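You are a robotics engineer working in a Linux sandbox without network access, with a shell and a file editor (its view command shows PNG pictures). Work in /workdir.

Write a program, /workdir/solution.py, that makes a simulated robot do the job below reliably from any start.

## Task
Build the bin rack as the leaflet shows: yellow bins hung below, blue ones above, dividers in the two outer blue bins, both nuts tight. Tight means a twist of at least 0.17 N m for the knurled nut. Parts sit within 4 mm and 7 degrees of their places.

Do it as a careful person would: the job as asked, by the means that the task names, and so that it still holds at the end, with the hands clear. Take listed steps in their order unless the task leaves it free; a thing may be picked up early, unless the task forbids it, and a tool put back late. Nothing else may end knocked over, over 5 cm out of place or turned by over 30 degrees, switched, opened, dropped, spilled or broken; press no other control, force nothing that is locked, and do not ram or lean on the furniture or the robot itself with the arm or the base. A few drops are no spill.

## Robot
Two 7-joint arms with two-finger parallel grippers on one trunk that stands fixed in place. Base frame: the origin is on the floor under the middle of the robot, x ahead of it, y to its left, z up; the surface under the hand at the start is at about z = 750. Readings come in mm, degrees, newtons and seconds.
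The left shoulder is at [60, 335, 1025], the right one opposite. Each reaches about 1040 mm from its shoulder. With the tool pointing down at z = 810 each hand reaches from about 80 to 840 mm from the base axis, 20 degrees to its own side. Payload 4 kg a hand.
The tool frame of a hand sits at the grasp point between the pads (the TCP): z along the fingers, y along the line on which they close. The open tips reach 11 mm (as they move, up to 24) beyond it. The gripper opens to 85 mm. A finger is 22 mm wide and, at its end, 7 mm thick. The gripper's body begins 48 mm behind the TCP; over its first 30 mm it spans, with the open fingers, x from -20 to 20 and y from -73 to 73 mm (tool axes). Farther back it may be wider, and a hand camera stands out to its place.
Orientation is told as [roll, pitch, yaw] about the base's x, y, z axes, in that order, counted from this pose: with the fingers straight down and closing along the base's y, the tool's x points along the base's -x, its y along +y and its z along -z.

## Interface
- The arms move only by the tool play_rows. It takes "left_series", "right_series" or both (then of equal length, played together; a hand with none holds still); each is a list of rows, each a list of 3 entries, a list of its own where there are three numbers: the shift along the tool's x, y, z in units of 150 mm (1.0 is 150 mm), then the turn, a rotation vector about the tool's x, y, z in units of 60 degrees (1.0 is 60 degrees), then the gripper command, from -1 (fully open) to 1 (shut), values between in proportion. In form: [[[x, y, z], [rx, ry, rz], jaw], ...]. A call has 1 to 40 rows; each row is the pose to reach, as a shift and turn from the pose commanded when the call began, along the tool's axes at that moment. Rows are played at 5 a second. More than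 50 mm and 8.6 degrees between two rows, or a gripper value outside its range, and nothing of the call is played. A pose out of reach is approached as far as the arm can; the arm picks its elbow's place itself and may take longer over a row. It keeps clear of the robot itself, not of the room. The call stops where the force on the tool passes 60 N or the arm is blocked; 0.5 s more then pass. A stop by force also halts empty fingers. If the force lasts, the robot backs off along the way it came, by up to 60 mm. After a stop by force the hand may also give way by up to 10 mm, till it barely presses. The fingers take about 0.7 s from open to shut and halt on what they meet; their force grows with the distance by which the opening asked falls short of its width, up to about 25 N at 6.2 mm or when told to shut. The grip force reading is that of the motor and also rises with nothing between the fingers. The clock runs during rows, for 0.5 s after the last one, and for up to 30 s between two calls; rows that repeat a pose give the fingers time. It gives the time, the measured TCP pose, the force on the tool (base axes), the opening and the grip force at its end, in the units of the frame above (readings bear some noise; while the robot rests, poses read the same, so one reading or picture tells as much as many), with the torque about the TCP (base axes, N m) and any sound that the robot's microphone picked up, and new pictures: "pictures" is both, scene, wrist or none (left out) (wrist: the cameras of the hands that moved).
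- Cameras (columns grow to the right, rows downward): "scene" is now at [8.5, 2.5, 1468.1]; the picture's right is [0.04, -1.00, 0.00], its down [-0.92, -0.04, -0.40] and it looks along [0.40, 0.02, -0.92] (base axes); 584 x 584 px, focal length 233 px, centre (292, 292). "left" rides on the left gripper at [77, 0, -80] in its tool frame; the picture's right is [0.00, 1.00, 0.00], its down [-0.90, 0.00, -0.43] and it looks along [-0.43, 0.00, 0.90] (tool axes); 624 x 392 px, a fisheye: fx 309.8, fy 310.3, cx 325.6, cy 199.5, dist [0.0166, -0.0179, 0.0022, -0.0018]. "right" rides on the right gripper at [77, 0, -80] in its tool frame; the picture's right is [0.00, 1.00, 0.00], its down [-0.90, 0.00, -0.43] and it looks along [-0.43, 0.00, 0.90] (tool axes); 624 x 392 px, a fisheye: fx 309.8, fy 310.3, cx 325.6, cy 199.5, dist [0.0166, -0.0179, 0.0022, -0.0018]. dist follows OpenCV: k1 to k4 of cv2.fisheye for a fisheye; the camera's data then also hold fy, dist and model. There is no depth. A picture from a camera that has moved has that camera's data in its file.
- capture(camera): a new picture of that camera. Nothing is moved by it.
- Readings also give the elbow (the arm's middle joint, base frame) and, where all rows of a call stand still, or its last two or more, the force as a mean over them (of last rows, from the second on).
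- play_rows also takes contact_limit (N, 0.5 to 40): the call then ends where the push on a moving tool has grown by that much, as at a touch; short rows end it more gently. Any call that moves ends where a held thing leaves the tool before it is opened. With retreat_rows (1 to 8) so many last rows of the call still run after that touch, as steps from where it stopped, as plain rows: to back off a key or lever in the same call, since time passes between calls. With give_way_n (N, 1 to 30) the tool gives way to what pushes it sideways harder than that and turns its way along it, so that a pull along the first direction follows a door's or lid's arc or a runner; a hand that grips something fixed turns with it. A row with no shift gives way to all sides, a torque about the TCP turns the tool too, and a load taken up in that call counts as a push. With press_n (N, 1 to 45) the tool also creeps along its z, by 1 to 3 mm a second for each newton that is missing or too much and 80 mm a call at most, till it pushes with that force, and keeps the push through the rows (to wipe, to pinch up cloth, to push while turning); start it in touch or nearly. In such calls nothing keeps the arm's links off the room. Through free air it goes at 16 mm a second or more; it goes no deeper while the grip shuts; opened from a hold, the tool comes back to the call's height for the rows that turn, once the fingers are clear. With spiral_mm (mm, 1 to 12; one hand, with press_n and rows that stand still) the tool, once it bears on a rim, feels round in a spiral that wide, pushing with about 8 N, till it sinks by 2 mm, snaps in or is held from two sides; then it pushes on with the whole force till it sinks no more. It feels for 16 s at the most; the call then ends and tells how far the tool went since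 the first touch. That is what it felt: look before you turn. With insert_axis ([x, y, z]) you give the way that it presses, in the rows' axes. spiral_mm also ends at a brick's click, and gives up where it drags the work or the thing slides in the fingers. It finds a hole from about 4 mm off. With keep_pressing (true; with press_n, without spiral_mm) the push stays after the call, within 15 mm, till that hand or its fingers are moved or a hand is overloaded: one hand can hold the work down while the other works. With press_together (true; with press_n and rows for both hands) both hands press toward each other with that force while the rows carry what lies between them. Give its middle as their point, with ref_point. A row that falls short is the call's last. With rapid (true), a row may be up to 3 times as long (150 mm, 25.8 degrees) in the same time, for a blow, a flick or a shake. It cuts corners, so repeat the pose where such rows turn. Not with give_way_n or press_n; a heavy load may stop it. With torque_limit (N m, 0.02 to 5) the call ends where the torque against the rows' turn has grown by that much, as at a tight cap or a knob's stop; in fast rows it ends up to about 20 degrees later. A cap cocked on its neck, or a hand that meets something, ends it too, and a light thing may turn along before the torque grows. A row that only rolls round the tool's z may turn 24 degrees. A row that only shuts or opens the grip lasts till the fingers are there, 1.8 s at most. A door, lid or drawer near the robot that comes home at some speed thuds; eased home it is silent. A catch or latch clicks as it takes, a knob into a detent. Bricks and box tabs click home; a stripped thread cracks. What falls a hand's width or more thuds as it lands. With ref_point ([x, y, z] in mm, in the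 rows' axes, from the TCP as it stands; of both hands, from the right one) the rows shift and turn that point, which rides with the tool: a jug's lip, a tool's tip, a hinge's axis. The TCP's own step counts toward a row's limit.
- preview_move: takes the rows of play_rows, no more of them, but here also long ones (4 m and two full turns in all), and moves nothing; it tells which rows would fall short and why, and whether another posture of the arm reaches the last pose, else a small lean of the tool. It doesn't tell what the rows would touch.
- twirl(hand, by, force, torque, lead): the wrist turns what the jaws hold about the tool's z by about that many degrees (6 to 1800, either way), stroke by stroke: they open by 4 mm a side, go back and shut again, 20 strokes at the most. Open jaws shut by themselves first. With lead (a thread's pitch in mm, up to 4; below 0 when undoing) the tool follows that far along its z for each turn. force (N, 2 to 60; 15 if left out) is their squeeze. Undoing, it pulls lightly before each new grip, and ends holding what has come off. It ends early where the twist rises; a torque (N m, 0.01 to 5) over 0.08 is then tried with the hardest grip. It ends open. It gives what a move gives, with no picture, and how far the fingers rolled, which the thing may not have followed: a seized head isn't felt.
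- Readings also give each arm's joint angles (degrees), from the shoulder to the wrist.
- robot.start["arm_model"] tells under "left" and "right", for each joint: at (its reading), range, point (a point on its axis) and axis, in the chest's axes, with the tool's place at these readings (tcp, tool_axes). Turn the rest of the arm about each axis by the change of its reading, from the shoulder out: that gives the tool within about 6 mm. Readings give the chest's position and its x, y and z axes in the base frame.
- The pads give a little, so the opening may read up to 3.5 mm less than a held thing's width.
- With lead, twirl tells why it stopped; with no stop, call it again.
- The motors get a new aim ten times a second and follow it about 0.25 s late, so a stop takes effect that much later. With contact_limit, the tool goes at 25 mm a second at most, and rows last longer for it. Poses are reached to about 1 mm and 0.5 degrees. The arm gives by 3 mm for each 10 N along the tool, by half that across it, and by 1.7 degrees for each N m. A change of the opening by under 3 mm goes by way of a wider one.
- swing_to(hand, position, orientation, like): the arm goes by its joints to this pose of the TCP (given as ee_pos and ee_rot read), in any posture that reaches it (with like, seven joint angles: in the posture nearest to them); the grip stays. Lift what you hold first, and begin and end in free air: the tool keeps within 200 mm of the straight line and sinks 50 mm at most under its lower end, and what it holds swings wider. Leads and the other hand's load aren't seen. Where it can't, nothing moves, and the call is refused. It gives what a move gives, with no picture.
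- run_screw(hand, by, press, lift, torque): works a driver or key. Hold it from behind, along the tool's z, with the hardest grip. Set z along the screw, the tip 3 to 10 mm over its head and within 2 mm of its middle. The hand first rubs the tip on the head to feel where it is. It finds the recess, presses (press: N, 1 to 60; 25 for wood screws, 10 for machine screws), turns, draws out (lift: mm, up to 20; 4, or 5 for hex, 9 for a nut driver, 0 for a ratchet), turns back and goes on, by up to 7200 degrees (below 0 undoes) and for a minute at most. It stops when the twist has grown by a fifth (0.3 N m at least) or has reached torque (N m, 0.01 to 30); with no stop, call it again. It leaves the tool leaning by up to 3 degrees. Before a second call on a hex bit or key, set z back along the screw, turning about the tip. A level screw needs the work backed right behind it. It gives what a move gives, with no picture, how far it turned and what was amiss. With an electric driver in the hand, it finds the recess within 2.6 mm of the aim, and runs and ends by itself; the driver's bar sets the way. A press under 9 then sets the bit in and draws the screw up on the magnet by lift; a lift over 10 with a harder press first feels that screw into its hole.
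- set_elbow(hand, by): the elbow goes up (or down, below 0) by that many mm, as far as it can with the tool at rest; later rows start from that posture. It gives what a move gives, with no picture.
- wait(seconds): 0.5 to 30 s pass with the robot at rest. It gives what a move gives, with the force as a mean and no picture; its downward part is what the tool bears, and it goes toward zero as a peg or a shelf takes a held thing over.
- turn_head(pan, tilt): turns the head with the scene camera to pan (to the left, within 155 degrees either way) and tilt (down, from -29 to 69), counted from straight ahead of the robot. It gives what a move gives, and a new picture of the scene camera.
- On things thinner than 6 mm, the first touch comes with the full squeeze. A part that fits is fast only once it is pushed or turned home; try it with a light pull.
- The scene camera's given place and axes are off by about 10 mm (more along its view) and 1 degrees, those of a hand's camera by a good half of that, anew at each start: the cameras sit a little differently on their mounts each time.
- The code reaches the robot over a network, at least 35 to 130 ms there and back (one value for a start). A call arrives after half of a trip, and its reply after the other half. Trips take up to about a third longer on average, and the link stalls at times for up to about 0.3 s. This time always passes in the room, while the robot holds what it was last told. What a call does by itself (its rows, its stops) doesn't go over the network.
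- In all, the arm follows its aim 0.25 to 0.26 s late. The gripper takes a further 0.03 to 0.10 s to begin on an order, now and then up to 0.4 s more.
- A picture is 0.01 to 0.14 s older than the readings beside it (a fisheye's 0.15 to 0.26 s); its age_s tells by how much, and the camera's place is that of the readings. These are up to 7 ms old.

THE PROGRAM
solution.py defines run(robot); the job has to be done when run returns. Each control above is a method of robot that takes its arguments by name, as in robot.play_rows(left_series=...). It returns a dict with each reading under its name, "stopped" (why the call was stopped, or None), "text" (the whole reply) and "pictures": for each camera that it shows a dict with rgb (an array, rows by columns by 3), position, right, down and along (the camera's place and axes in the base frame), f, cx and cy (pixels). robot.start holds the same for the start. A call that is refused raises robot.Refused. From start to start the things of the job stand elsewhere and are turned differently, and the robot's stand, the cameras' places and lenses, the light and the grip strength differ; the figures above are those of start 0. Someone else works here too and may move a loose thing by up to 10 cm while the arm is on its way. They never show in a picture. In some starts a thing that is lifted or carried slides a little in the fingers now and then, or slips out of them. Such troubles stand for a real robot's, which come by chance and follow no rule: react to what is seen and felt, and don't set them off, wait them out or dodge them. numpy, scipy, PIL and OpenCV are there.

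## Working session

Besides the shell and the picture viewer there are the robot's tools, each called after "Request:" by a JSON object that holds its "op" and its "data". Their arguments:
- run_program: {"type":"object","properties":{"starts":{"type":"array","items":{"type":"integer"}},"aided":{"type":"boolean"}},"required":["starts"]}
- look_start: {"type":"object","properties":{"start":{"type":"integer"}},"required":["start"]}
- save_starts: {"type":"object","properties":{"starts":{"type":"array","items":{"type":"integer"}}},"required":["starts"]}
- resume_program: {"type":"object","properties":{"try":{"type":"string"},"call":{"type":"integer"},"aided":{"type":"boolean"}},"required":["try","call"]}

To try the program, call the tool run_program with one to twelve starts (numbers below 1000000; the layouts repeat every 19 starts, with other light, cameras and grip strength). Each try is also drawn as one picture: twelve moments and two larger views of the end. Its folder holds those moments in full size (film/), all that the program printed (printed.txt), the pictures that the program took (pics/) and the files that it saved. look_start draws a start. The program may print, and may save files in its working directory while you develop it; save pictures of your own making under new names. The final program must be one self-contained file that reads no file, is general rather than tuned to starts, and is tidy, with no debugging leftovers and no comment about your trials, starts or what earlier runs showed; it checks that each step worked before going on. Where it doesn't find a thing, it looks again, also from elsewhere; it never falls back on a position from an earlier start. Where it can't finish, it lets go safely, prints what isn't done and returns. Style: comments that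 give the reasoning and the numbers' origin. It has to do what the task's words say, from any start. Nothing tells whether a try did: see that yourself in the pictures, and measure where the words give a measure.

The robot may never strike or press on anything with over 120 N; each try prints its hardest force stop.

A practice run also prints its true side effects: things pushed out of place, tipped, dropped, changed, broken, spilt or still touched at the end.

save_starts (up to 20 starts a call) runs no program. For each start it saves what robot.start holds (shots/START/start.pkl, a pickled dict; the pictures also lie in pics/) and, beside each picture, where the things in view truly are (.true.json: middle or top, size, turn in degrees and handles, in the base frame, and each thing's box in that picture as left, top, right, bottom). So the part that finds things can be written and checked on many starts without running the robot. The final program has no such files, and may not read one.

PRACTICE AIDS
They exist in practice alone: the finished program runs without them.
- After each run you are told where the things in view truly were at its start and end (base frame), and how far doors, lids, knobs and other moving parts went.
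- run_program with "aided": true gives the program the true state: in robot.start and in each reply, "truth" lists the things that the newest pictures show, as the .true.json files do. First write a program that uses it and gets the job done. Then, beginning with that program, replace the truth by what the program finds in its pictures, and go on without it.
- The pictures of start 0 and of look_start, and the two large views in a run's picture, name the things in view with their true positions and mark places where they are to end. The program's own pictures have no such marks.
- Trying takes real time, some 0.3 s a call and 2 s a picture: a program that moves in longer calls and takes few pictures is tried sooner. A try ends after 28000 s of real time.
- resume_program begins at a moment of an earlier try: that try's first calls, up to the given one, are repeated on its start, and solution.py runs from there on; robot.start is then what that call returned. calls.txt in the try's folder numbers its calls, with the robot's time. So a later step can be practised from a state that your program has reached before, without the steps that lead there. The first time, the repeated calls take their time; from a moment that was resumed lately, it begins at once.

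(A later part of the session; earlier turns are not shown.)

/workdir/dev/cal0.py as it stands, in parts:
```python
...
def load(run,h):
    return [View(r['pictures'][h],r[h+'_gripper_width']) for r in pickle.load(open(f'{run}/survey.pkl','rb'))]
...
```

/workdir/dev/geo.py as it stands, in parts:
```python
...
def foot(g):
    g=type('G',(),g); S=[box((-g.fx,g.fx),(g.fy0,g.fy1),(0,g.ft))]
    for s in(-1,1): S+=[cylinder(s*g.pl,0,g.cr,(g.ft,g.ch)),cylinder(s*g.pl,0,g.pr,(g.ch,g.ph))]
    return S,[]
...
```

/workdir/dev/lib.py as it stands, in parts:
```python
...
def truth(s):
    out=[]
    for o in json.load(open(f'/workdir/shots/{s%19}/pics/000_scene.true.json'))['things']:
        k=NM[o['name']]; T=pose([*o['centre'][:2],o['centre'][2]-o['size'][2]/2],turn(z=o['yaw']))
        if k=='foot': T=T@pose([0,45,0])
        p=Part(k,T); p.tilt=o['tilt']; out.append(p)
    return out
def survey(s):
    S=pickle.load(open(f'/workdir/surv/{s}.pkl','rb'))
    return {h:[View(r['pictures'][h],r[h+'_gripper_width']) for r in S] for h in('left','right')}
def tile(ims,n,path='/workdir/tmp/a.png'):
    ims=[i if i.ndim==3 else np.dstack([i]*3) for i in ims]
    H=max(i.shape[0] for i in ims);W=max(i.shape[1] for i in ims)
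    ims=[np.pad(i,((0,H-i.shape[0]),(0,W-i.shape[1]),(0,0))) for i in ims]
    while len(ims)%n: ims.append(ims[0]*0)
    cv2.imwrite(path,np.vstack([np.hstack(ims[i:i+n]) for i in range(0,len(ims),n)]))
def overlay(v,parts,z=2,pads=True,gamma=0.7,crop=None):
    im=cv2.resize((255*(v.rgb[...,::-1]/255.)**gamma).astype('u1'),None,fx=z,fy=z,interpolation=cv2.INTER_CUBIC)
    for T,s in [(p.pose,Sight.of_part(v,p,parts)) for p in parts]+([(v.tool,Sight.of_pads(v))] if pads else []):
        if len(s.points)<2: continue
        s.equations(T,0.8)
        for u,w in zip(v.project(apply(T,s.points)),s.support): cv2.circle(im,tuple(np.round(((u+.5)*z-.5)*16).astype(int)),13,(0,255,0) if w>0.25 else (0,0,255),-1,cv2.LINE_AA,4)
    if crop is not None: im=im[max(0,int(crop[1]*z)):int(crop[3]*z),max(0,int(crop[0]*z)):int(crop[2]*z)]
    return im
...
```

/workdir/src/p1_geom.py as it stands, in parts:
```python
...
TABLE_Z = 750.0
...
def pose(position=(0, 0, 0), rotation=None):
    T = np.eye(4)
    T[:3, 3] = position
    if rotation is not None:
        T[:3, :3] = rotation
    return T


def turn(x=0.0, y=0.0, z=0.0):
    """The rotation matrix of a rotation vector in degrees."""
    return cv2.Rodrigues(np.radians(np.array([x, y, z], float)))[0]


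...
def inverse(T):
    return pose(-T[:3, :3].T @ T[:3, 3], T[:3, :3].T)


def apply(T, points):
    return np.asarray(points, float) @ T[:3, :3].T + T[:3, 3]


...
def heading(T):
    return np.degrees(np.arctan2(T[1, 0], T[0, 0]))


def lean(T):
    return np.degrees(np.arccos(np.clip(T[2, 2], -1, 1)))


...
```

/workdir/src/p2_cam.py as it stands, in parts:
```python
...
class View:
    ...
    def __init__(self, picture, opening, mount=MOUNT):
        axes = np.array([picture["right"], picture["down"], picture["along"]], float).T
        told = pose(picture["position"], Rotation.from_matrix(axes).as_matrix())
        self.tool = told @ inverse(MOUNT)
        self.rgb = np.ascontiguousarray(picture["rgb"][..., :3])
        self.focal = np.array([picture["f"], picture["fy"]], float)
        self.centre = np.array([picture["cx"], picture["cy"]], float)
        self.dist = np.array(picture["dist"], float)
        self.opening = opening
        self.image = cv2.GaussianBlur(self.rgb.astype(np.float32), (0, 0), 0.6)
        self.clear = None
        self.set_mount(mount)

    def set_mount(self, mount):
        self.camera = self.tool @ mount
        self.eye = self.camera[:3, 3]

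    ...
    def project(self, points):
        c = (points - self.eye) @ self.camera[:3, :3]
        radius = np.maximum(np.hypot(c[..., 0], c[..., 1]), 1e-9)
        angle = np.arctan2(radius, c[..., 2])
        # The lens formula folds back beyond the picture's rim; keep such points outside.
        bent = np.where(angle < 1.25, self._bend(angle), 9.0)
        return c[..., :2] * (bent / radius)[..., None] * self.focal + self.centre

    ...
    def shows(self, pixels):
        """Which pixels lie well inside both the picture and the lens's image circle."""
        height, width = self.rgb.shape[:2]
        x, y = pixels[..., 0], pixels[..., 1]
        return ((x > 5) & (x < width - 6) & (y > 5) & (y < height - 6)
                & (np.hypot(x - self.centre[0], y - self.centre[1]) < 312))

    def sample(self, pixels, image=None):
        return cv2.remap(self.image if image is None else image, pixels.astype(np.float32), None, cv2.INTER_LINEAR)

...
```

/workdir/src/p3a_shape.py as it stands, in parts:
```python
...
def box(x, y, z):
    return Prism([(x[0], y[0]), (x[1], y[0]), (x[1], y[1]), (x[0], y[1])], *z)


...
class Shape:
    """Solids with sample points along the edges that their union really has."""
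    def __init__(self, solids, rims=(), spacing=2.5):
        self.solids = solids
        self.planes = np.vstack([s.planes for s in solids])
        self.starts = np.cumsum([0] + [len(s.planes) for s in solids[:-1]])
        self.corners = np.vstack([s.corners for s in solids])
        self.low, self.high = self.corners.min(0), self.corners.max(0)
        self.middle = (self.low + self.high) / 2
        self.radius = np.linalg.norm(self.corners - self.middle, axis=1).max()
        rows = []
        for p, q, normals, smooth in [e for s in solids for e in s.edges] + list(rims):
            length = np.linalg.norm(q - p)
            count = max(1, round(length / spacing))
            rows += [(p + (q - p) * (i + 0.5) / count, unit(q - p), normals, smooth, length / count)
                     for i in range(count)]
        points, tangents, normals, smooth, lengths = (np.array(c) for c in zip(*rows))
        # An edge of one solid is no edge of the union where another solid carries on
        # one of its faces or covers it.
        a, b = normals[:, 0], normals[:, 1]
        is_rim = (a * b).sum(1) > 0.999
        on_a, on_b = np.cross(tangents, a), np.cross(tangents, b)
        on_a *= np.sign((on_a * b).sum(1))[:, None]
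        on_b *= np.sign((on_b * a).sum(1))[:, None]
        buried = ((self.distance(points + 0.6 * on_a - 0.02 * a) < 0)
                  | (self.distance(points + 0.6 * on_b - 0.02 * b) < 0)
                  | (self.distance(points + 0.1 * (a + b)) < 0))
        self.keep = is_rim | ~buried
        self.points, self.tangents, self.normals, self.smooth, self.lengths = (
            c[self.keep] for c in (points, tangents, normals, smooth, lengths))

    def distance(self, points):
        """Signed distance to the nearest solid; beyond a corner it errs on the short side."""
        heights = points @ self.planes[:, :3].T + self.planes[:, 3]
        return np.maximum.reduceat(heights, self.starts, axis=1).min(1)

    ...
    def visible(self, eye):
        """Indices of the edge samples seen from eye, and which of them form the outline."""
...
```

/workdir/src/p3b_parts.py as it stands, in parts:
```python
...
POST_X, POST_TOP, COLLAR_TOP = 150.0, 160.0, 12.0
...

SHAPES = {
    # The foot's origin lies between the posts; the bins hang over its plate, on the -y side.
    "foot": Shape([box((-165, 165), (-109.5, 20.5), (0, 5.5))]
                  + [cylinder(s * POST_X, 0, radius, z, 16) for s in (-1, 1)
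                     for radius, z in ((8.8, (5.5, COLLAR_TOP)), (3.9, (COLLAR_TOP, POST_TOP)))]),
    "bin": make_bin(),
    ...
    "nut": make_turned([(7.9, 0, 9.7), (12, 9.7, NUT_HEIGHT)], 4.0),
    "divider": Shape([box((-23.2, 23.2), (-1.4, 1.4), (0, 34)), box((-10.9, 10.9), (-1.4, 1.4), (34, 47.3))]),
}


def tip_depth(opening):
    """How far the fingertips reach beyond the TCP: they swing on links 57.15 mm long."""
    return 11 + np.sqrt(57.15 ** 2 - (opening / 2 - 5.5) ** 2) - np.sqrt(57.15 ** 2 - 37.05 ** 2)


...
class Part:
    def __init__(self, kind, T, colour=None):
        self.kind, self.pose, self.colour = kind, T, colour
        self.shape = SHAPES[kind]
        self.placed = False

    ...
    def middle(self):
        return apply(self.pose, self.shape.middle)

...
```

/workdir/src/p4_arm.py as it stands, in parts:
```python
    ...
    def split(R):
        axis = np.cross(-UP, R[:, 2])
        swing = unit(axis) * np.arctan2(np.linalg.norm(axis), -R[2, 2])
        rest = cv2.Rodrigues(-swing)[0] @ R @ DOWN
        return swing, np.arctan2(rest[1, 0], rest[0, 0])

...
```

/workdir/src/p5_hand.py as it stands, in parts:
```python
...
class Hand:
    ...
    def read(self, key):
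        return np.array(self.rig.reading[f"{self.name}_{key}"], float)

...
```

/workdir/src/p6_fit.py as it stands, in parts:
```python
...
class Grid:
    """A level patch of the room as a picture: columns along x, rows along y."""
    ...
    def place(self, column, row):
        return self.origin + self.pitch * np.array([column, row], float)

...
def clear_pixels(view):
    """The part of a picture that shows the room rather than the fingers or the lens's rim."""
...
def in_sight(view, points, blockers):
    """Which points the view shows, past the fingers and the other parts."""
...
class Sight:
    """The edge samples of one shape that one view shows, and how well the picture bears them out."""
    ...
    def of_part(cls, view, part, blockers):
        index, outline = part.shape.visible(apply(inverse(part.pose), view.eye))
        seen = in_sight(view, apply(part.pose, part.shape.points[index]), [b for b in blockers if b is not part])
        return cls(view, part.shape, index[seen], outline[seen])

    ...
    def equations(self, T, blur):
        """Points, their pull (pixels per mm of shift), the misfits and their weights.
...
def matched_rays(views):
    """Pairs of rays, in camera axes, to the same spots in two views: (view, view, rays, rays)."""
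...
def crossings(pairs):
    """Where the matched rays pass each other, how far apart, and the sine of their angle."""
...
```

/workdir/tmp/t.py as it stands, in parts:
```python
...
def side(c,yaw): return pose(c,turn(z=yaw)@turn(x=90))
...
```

```bash
cd /workdir; cat > src/p7_find.py <<'E'


# ----------------------------------------------------------------------------
# Finding the parts
# ----------------------------------------------------------------------------
# How each part can lie: turns from upright, the usual way first.
RESTS = {"foot": [turn()],
         "bin": [turn(), turn(y=90), turn(y=-90), turn(y=180), turn(x=-78)],
         "rail": [turn(), turn(x=90)],
         "sign": [turn(), turn(x=102)],
         "sleeve": [turn(), turn(x=90)],
         "nut": [turn(), turn(x=180), turn(x=90)],
         "divider": [turn(), turn(x=90)]}
ROUND = ("sleeve", "nut")
GROUNDS = (TABLE_Z, TABLE_Z + 8)  # the table and the boards on it


def colour_share(view, colour):
    """A picture of how surely each pixel has that colour (0 to 1)."""
    if colour not in view.colours:
        r, g, b = cv2.split(view.image)
        top = np.maximum(np.maximum(r, g), b) + 10
        # The brighter quarter of a picture is mostly the table, which serves as white.
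        light = top / np.percentile(top[clear_pixels(view) > 0][::7], 75)
        chroma = 1 - (np.minimum(np.minimum(r, g), b) + 10) / top
        # Each ramp runs from what the wood and the table reach under a colour cast to what the part shows.
        measure, none, full = {"yellow": ((np.minimum(r, g) - b) / top, 0.28, 0.42),
                               "blue": ((b - np.maximum(r, g)) / top, 0.2, 0.4),
                               "red": ((r - np.maximum(g, b) - np.abs(g - b)) / top, 0.25, 0.42),
                               "black": (np.maximum(light, chroma), 0.55, 0.35),
                               "dark": (np.maximum(light, 1.7 * chroma), 0.95, 0.7),
                               "grey": (chroma, 0.5, 0.3)}[colour]
        view.colours[colour] = np.clip((measure - none) / (full - none), 0, 1).astype(np.float32)
    return view.colours[colour]


def colour_agreement(part, views, blockers):
    """How much of the part's body shows its colour."""
    points, shares = apply(part.pose, part.shape.core), [np.zeros(1)]
    for view in views:
        seen = in_sight(view, points, [b for b in blockers if b is not part])
        if seen.any():
            shares.append(view.sample(view.project(points[seen])[None], colour_share(view, part.colour))[0])
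    return np.concatenate(shares).mean()


def resting(kind, R, x, y, ground):
    return pose([x, y, ground - (SHAPES[kind].corners @ R.T)[:, 2].min()], R)


def overlap(a, b, depth=1.5):
    """Whether two parts reach into each other."""
    if np.linalg.norm(a.middle - b.middle) > a.shape.radius + b.shape.radius:
        return False
    inside = b.shape.distance(apply(inverse(b.pose) @ a.pose, a.shape.core)) < -depth
    return inside.any() or np.linalg.norm(a.middle - b.middle) < 0.8 * min(a.shape.radius, b.shape.radius, 20)


class Search:
    """Several views laid over each other on level planes: what lies in a plane comes out sharp."""

    def __init__(self, views, centre, half_size):
        self.views = views
        self.fine = Grid(centre, half_size, 1.5)
        self.grid = Grid(np.add(centre, 0.75), half_size, 3.0)
        self.maps = {}

    def _blend(self, z, picture_of):
        total, weights = 0, 1e-3
        for view in self.views:
            pixels, valid = self.fine.pixels(view, z)
            if valid.any():
                # Near and steep views are sharper, and less of the plane is hidden from them.
                way = view.eye - self.fine.points(z, 4)
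                weight = ((way[..., 2] * 350 / (way * way).sum(-1)).clip(0, 1.3) ** 4).astype(np.float32)
                weight = cv2.resize(weight, self.fine.size) * cv2.erode(valid.astype(np.float32), None)
                total, weights = total + picture_of(view, pixels) * weight, weights + weight
        return total / (weights + 0.03) + np.zeros(self.fine.size[::-1], np.float32)

    def _coarse(self, image, blur):
        image = cv2.GaussianBlur(image, (0, 0), blur)
        scale = np.array([[2, 0, 0.5], [0, 2, 0.5]], float)
        return cv2.warpAffine(image, scale, self.grid.size, flags=cv2.INTER_LINEAR | cv2.WARP_INVERSE_MAP)

    def edges(self, z):
        """Edge directions as doubled angles, so that both sides of an edge count alike."""
        def directions(view, pixels):
            flat = view.sample(pixels)
            dx, dy = cv2.Sobel(flat, -1, 1, 0), cv2.Sobel(flat, -1, 0, 1)
            add = np.ones((1, 3), np.float32)
            doubled = cv2.transform(dx * dx - dy * dy, add) + 2j * cv2.transform(dx * dy, add)
            return doubled / (np.abs(doubled) + (0.3 * cv2.transform(flat, add) + 30) ** 2)

        key = 4 * round(z / 4)
        if key not in self.maps:
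            field = self._blend(key, directions).astype(np.complex64)
            self.maps[key] = self._coarse(field.real.copy(), 1.2) + 1j * self._coarse(field.imag.copy(), 1.2)
        return self.maps[key]

    def colour(self, colour, z):
        key = (colour, 8 * round(z / 8))
        if key not in self.maps:
            self.maps[key] = self._coarse(self._blend(key[1], lambda v, p: v.sample(p, colour_share(v, colour))), 1.0)
        return self.maps[key]

    def _correlate(self, image, offsets, weights):
        """For every place, the weighted sum of the image at these offsets from it."""
        cells, which = np.unique(np.round(offsets / self.grid.pitch).astype(int), axis=0, return_inverse=True)
        summed = np.zeros(len(cells), image.dtype)
        np.add.at(summed, which.ravel(), weights)
        reach = np.abs(cells).max()
        rows, columns = image.shape
        total = np.zeros(image.shape, np.float32)
        for layer, factors in ((image.real, summed.real), (image.imag, summed.imag))[:1 + np.iscomplexobj(image)]:
            layer = np.pad(layer, reach)
            for (i, j), factor in zip(cells + reach, factors):
                cv2.scaleAdd(layer[j:j + rows, i:i + columns], float(factor), total, total)
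        return total

    def candidates(self, kind, colour, R, count):
        """The likeliest poses of a part lying that way, by its level edges and its colour."""
        shape = SHAPES[kind]
        T = resting(kind, R, 0, 0, 0)
        T[:2, 3] -= apply(T, shape.middle)[:2]
        weights = np.zeros(len(shape.points))
        for eye in ((0, 0, 2000), (400, 0, 900), (-400, 0, 900), (0, 400, 900), (0, -400, 900)):
            index, outline = shape.visible(apply(inverse(T), eye))
            weights[index] += np.where(outline, 1.0, 0.4) * shape.lengths[index]
        points, tangents = apply(T, shape.points), shape.tangents @ R.T
        weights *= (np.abs(tangents[:, 2]) < 0.3) & (points[:, 2] < 60)
        # Edges across a long part are few, yet they alone fix its place along its length.
        across = np.abs(tangents[:, 1]) > 0.7
        weights[across] *= np.sqrt(weights[~across].sum() / weights[across].sum())
        weights = -weights / weights.sum() * (tangents[:, 0] + 1j * tangents[:, 1]) ** 2
        levels = 6 * np.round(points[:, 2] / 6)
        layers = [(weights != 0) & (levels == z) for z in np.unique(levels[weights != 0])]
        core = apply(T, shape.core)
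        upright_round = kind in ROUND and abs(R[2, 2]) > 0.5
        span = 360 if kind in ("foot", "bin") or abs(R[2, 2]) < 0.5 else 180
        best = np.full(self.grid.size[::-1], -1.0, np.float32)
        choice = np.zeros(best.shape + (2,), np.float32)
        for yaw in [0] if upright_round else np.arange(0, span, min(15, np.degrees(5 / shape.radius))):
            Z = turn(z=yaw)
            tint = self._correlate(self.colour(colour, TABLE_Z + 4 + np.median(core[:, 2])), (core @ Z.T)[:, :2],
                                   np.full(len(core), 1 / len(core)))
            for ground in GROUNDS:
                score = tint * sum(self._correlate(self.edges(ground + points[m, 2].mean()), (points[m] @ Z.T)[:, :2],
                                                   weights[m] * np.exp(2j * np.radians(yaw))) for m in layers)
                choice[score > best] = yaw, ground
                best = np.maximum(best, score)
        peaks = np.argwhere((best == ndimage.maximum_filter(best, 5)) & (best > 0.02))
        peaks = sorted(map(tuple, peaks), key=lambda p: -best[p])[:count]
        return [(best[p], pose([*self.grid.place(p[1], p[0]), choice[p][1]], turn(z=choice[p][0])) @ T) for p in peaks]
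E
python - <<'E'
s=open('/workdir/src/p2_cam.py').read()
s=s.replace("        self.clear = None\n","        self.clear, self.colours = None, {}\n")
open('/workdir/src/p2_cam.py','w').write(s)
s=open('/workdir/src/p3a_shape.py').read()
s=s.replace('''        rows = []
        for p, q''','''        # Points spread through the body, where its colour shows from any side.
        self.core = np.vstack([c.mean(0) + share * (c[::max(1, len(c) // 12)] - c.mean(0))
                               for c in (s.corners for s in solids) for share in (0.3, 0.7)])
        rows = []
        for p, q''')
open('/workdir/src/p3a_shape.py','w').write(s)
s=open('/workdir/src/p3b_parts.py').read()
s=s.replace('''        self.kind, self.pose, self.colour = kind, T, colour
''','''        self.kind, self.pose, self.colour = kind, T, colour or COLOURS.get(kind)
''').replace('''def tip_depth(''','''COLOURS = {"foot": "grey", "rail": "grey", "sign": "dark", "sleeve": "black", "nut": "red", "divider": "grey"}


def tip_depth(''').replace("}\n\n\nCOLOURS","}\nCOLOURS")
open('/workdir/src/p3b_parts.py','w').write(s)
E
cat > /tmp/k.py <<'E'
import sys; sys.path.insert(0,'dev')
from lib import *
M=pickle.load(open('tmp/mounts2.pkl','rb'))
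for s in map(int,sys.argv[1:]):
    V=survey(s); P=truth(s)
    for h in V:
        for v in V[h]: v.set_mount(M[s,h])
    views=V['left']+V['right']; S=Search(views,(590,-70),(340,690))
    for kind,col,n in(('foot','grey',3),('rail','grey',5),('sign','dark',3),('bin','yellow',6),('bin','blue',6),('sleeve','black',4),('nut','red',4),('divider','grey',5)):
        t=time.time(); C=S.candidates(kind,col,turn(),n); o=[]
        for sc,T in C:
            p=Part(kind,T,col); d=min([np.linalg.norm((p.middle-q.middle)[:2]) for q in P if q.kind==kind]+[999])
            o.append('%.2f%s'%(sc,'*%.0f'%d if d<12 else '(%.0f,%.0f)'%tuple(p.middle[:2])))
        print(s,kind,' '.join(o),'%.0fs'%(time.time()-t))
E
python /tmp/k.py 0 11
```

```text
0 foot 0.38*0 0.31(449,-315) 0.30(428,-315) 12s
0 rail 0.37*1 0.37*2 0.26(452,-429) 0.25(473,-375) 0.25(479,-426) 4s
0 sign 0.38*1 0.30(431,-426) 0.22(428,-327) 5s
0 bin 0.42*1 0.40*1 0.39*1 0.35*1 0.18(491,291) 0.16(695,-228) 2s
0 bin 0.35*3 0.33*0 0.32*2 0.32*2 0.13(542,366) 0.13(491,366) 1s
0 sleeve 0.38*2 0.33*0 0.11(362,252) 0.09(332,252) 0s
0 nut 0.39(527,-261) 0.37(581,-276) 0.02(773,327) 0s
0 divider 0.36(572,552) 0.36(572,543) 0.36(572,534) 0.33*1 0.32*1 1s
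11 foot 0.43*1 0.31(656,-330) 0.28(608,-60) 11s
11 rail 0.33*2 0.31*3 0.25(620,-561) 0.24(716,-423) 0.24(758,-426) 4s
11 sign 0.30*2 0.21(587,-570) 0.18(659,-549) 5s
11 bin 0.44*1 0.43*0 0.43*0 0.40*1 0.16(677,195) 0.16(647,141) 2s
11 bin 0.42*1 0.41*1 0.39*1 0.38*1 0.30(743,273) 0.18(536,135) 1s
11 sleeve 0.37*1 0.30*0 0.14(377,-639) 0.11(377,-612) 0s
11 nut 0.47(653,-222) 0.35(755,-207) 0.03(848,432) 0.02(848,453) 0s
11 divider 0.33(758,507) 0.32(749,480) 0.32(761,483) 0.31(638,-417) 0.30(746,468) 0s
```

```bash
cd /workdir; cat >> src/p7_find.py <<'E'

    def nearest_views(self, part):
        """The closest views, all of one hand: the two arms' readings differ by a mm or two."""
        views = [v for v in self.views if in_sight(v, part.middle[None], [])[0]] or self.views
        views.sort(key=lambda v: np.linalg.norm(v.eye - part.middle))
        return [v for v in views if v.hand is views[0].hand][:6]

    def judge(self, kind, colour, T, known):
        """Fits a part there, also turned end for end or over, and keeps the better way."""
        middle = SHAPES[kind].middle
        twins = {"bin": [turn(z=180)], "foot": [turn(z=180)], "nut": [turn(x=180)]}.get(kind, [])
        ways = []
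        for R in [turn()] + twins:
            part = Part(kind, T @ pose(middle - R @ middle, R), colour)
            views = self.nearest_views(part)
            tilt = {"bin": 5.0, "divider": 2.0, "foot": 0.1}.get(kind, 1.0)  # bins may rest on a board's edge
            part.score = fit(part, views, known, (4, 4, 3, tilt, tilt, 3), (2.5, 2, 1.5, 1.2, 1, 0.8))
            part.score *= colour_agreement(part, views, known)
            ways.append(part)
        return max(ways, key=lambda p: p.score)
E
sed -i "s/    return {h:\[View(r\['pictures'\]\[h\],r\[h+'_gripper_width'\]) for r in S\] for h in('left','right')}/    V={h:[View(r['pictures'][h],r[h+'_gripper_width']) for r in S] for h in('left','right')}\n    for h in V:\n        for v in V[h]: v.hand=h\n    return V/" dev/lib.py
cat > /tmp/k.py <<'E'
import sys; sys.path.insert(0,'dev')
from lib import *
cv2.setNumThreads(1)
M=pickle.load(open('tmp/mounts2.pkl','rb'))
for s in map(int,sys.argv[1:]):
    V=survey(s); P=truth(s)
    for h in V:
        for v in V[h]: v.set_mount(M[s,h])
    views=V['left']+V['right']; S=Search(views,(590,-70),(340,690)); known=[]; out=f'{s}: '; t=time.time()
    for kind,col,need,n in(('foot','grey',1,2),('bin','yellow',4,5),('bin','blue',4,5),('rail','grey',2,5),('sign','dark',1,3),('sleeve','black',2,4),('nut','red',2,3),('divider','grey',2,30)):
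        C=S.candidates(kind,col,turn(),n); F=[S.judge(kind,col,T,known) for sc,T in C if not any(overlap(Part(kind,T),q) for q in known)]
        F.sort(key=lambda p:-p.score); tr=[]; fa=[]
        for p in F:
            if any(overlap(p,q) for q in tr): continue
            d=min([np.linalg.norm((p.middle-q.middle)[:2])+(0 if kind not in('bin','foot') or abs((heading(p.pose)-heading(q.pose)+180)%360-180)<5 else 50) for q in P if q.kind==kind]+[999])
            (tr if d<4 or (kind=='nut' and len(tr)<2) else fa).append(p)
        known+=tr
        out+=f"{kind[:3]} {'' if len(tr)==need else '!%d'%len(tr)}{min([p.score for p in tr]+[9]):.2f}/{max([p.score for p in fa]+[0]):.2f} "
        if kind=='nut': out+=str([round(lean(p.pose)) for p in tr])
    print(out,'%.0fs'%(time.time()-t),flush=True)
E
export OMP_NUM_THREADS=1 OPENBLAS_NUM_THREADS=1; (python /tmp/k.py 0 1 2 3 4 5 6 7 8 9 > /tmp/o1 2>&1 &  python /tmp/k.py 10 11 12 13 14 15 16 17 18 > /tmp/o2 2>&1; wait); cat /tmp/o1 /tmp/o2
```

```text
0: foo 0.57/0.45 bin 0.66/0.27 bin 0.47/0.19 rai 0.62/0.46 sig 0.70/0.29 sle 0.80/0.35 nut 0.75/0.03 [0, 0]div 0.59/0.59  29s
1: foo 0.56/0.25 bin 0.58/0.26 bin 0.49/0.00 rai 0.77/0.55 sig 0.84/0.24 sle 0.80/0.29 nut 0.87/0.00 [0, 0]div 0.48/0.69  29s
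2: foo 0.66/0.42 bin 0.61/0.32 bin 0.55/0.22 rai 0.73/0.49 sig 0.74/0.33 sle 0.78/0.21 nut 0.87/0.07 [0, 0]div !09.00/0.69  30s
3: foo 0.54/0.40 bin 0.64/0.29 bin 0.56/0.00 rai 0.65/0.39 sig 0.65/0.27 sle 0.60/0.16 nut 0.83/0.08 [0, 0]div !10.57/0.57  28s
4: foo 0.56/0.39 bin 0.66/0.28 bin 0.64/0.00 rai 0.77/0.52 sig 0.80/0.30 sle 0.76/0.16 nut 0.89/0.25 [0, 0]div !09.00/0.58  29s
5: foo !09.00/0.42 bin 0.72/0.32 bin 0.48/0.25 rai 0.77/0.50 sig 0.82/0.00 sle 0.88/0.24 nut 0.89/0.24 [0, 0]div !09.00/0.55  29s
6: foo 0.53/0.29 bin 0.58/0.23 bin 0.54/0.23 rai 0.70/0.53 sig 0.74/0.00 sle 0.83/0.20 nut 0.85/0.04 [0, 0]div !10.51/0.68  28s
7: foo 0.57/0.29 bin 0.63/0.27 bin 0.49/0.21 rai 0.70/0.51 sig 0.77/0.00 sle 0.80/0.21 nut 0.78/0.00 [0, 0]div 0.49/0.60  29s
8: foo 0.59/0.40 bin 0.67/0.25 bin 0.56/0.24 rai 0.70/0.47 sig 0.80/0.00 sle 0.66/0.16 nut 0.80/0.25 [0, 0]div 0.49/0.63  31s
9: foo !09.00/0.58 bin 0.72/0.28 bin 0.60/0.00 rai 0.64/0.47 sig 0.71/0.00 sle 0.78/0.00 nut 0.79/0.03 [0, 0]div 0.60/0.61  29s
10: foo !09.00/0.58 bin 0.66/0.27 bin 0.57/0.31 rai 0.67/0.51 sig 0.76/0.25 sle 0.59/0.19 nut 0.88/0.16 [0, 0]div !09.00/0.66  30s
11: foo 0.60/0.41 bin 0.64/0.29 bin 0.64/0.00 rai 0.69/0.53 sig 0.73/0.00 sle 0.64/0.17 nut 0.84/0.09 [0, 179]div !09.00/0.53  30s
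12: foo 0.62/0.41 bin 0.70/0.26 bin 0.63/0.28 rai 0.72/0.58 sig 0.82/0.31 sle 0.83/0.10 nut 0.89/0.26 [0, 0]div !09.00/0.51  28s
13: foo 0.60/0.41 bin 0.67/0.27 bin 0.57/0.21 rai 0.73/0.51 sig 0.81/0.00 sle 0.90/0.26 nut 0.89/0.00 [0, 0]div !10.54/0.58  28s
14: foo 0.63/0.34 bin 0.76/0.35 bin 0.66/0.23 rai 0.76/0.58 sig 0.80/0.49 sle 0.80/0.21 nut 0.82/0.30 [0, 0]div 0.61/0.74  28s
15: foo !09.00/0.59 bin 0.61/0.25 bin 0.50/0.24 rai 0.75/0.52 sig 0.82/0.00 sle 0.80/0.23 nut 0.85/0.00 [0, 0]div !09.00/0.50  30s
16: foo 0.63/0.37 bin 0.76/0.28 bin 0.69/0.36 rai 0.77/0.53 sig 0.78/0.00 sle 0.75/0.25 nut 0.85/0.09 [0, 0]div 0.64/0.56  27s
17: foo 0.48/0.35 bin 0.66/0.25 bin 0.59/0.00 rai 0.79/0.55 sig 0.82/0.00 sle 0.71/0.33 nut 0.81/0.10 [0, 0]div !09.00/0.56  29s
18: foo 0.62/0.39 bin 0.73/0.31 bin 0.53/0.00 rai 0.57/0.32 sig !09.00/0.30 sle 0.78/0.31 nut 0.81/0.07 [0, 0]div 0.56/0.56  30s
```

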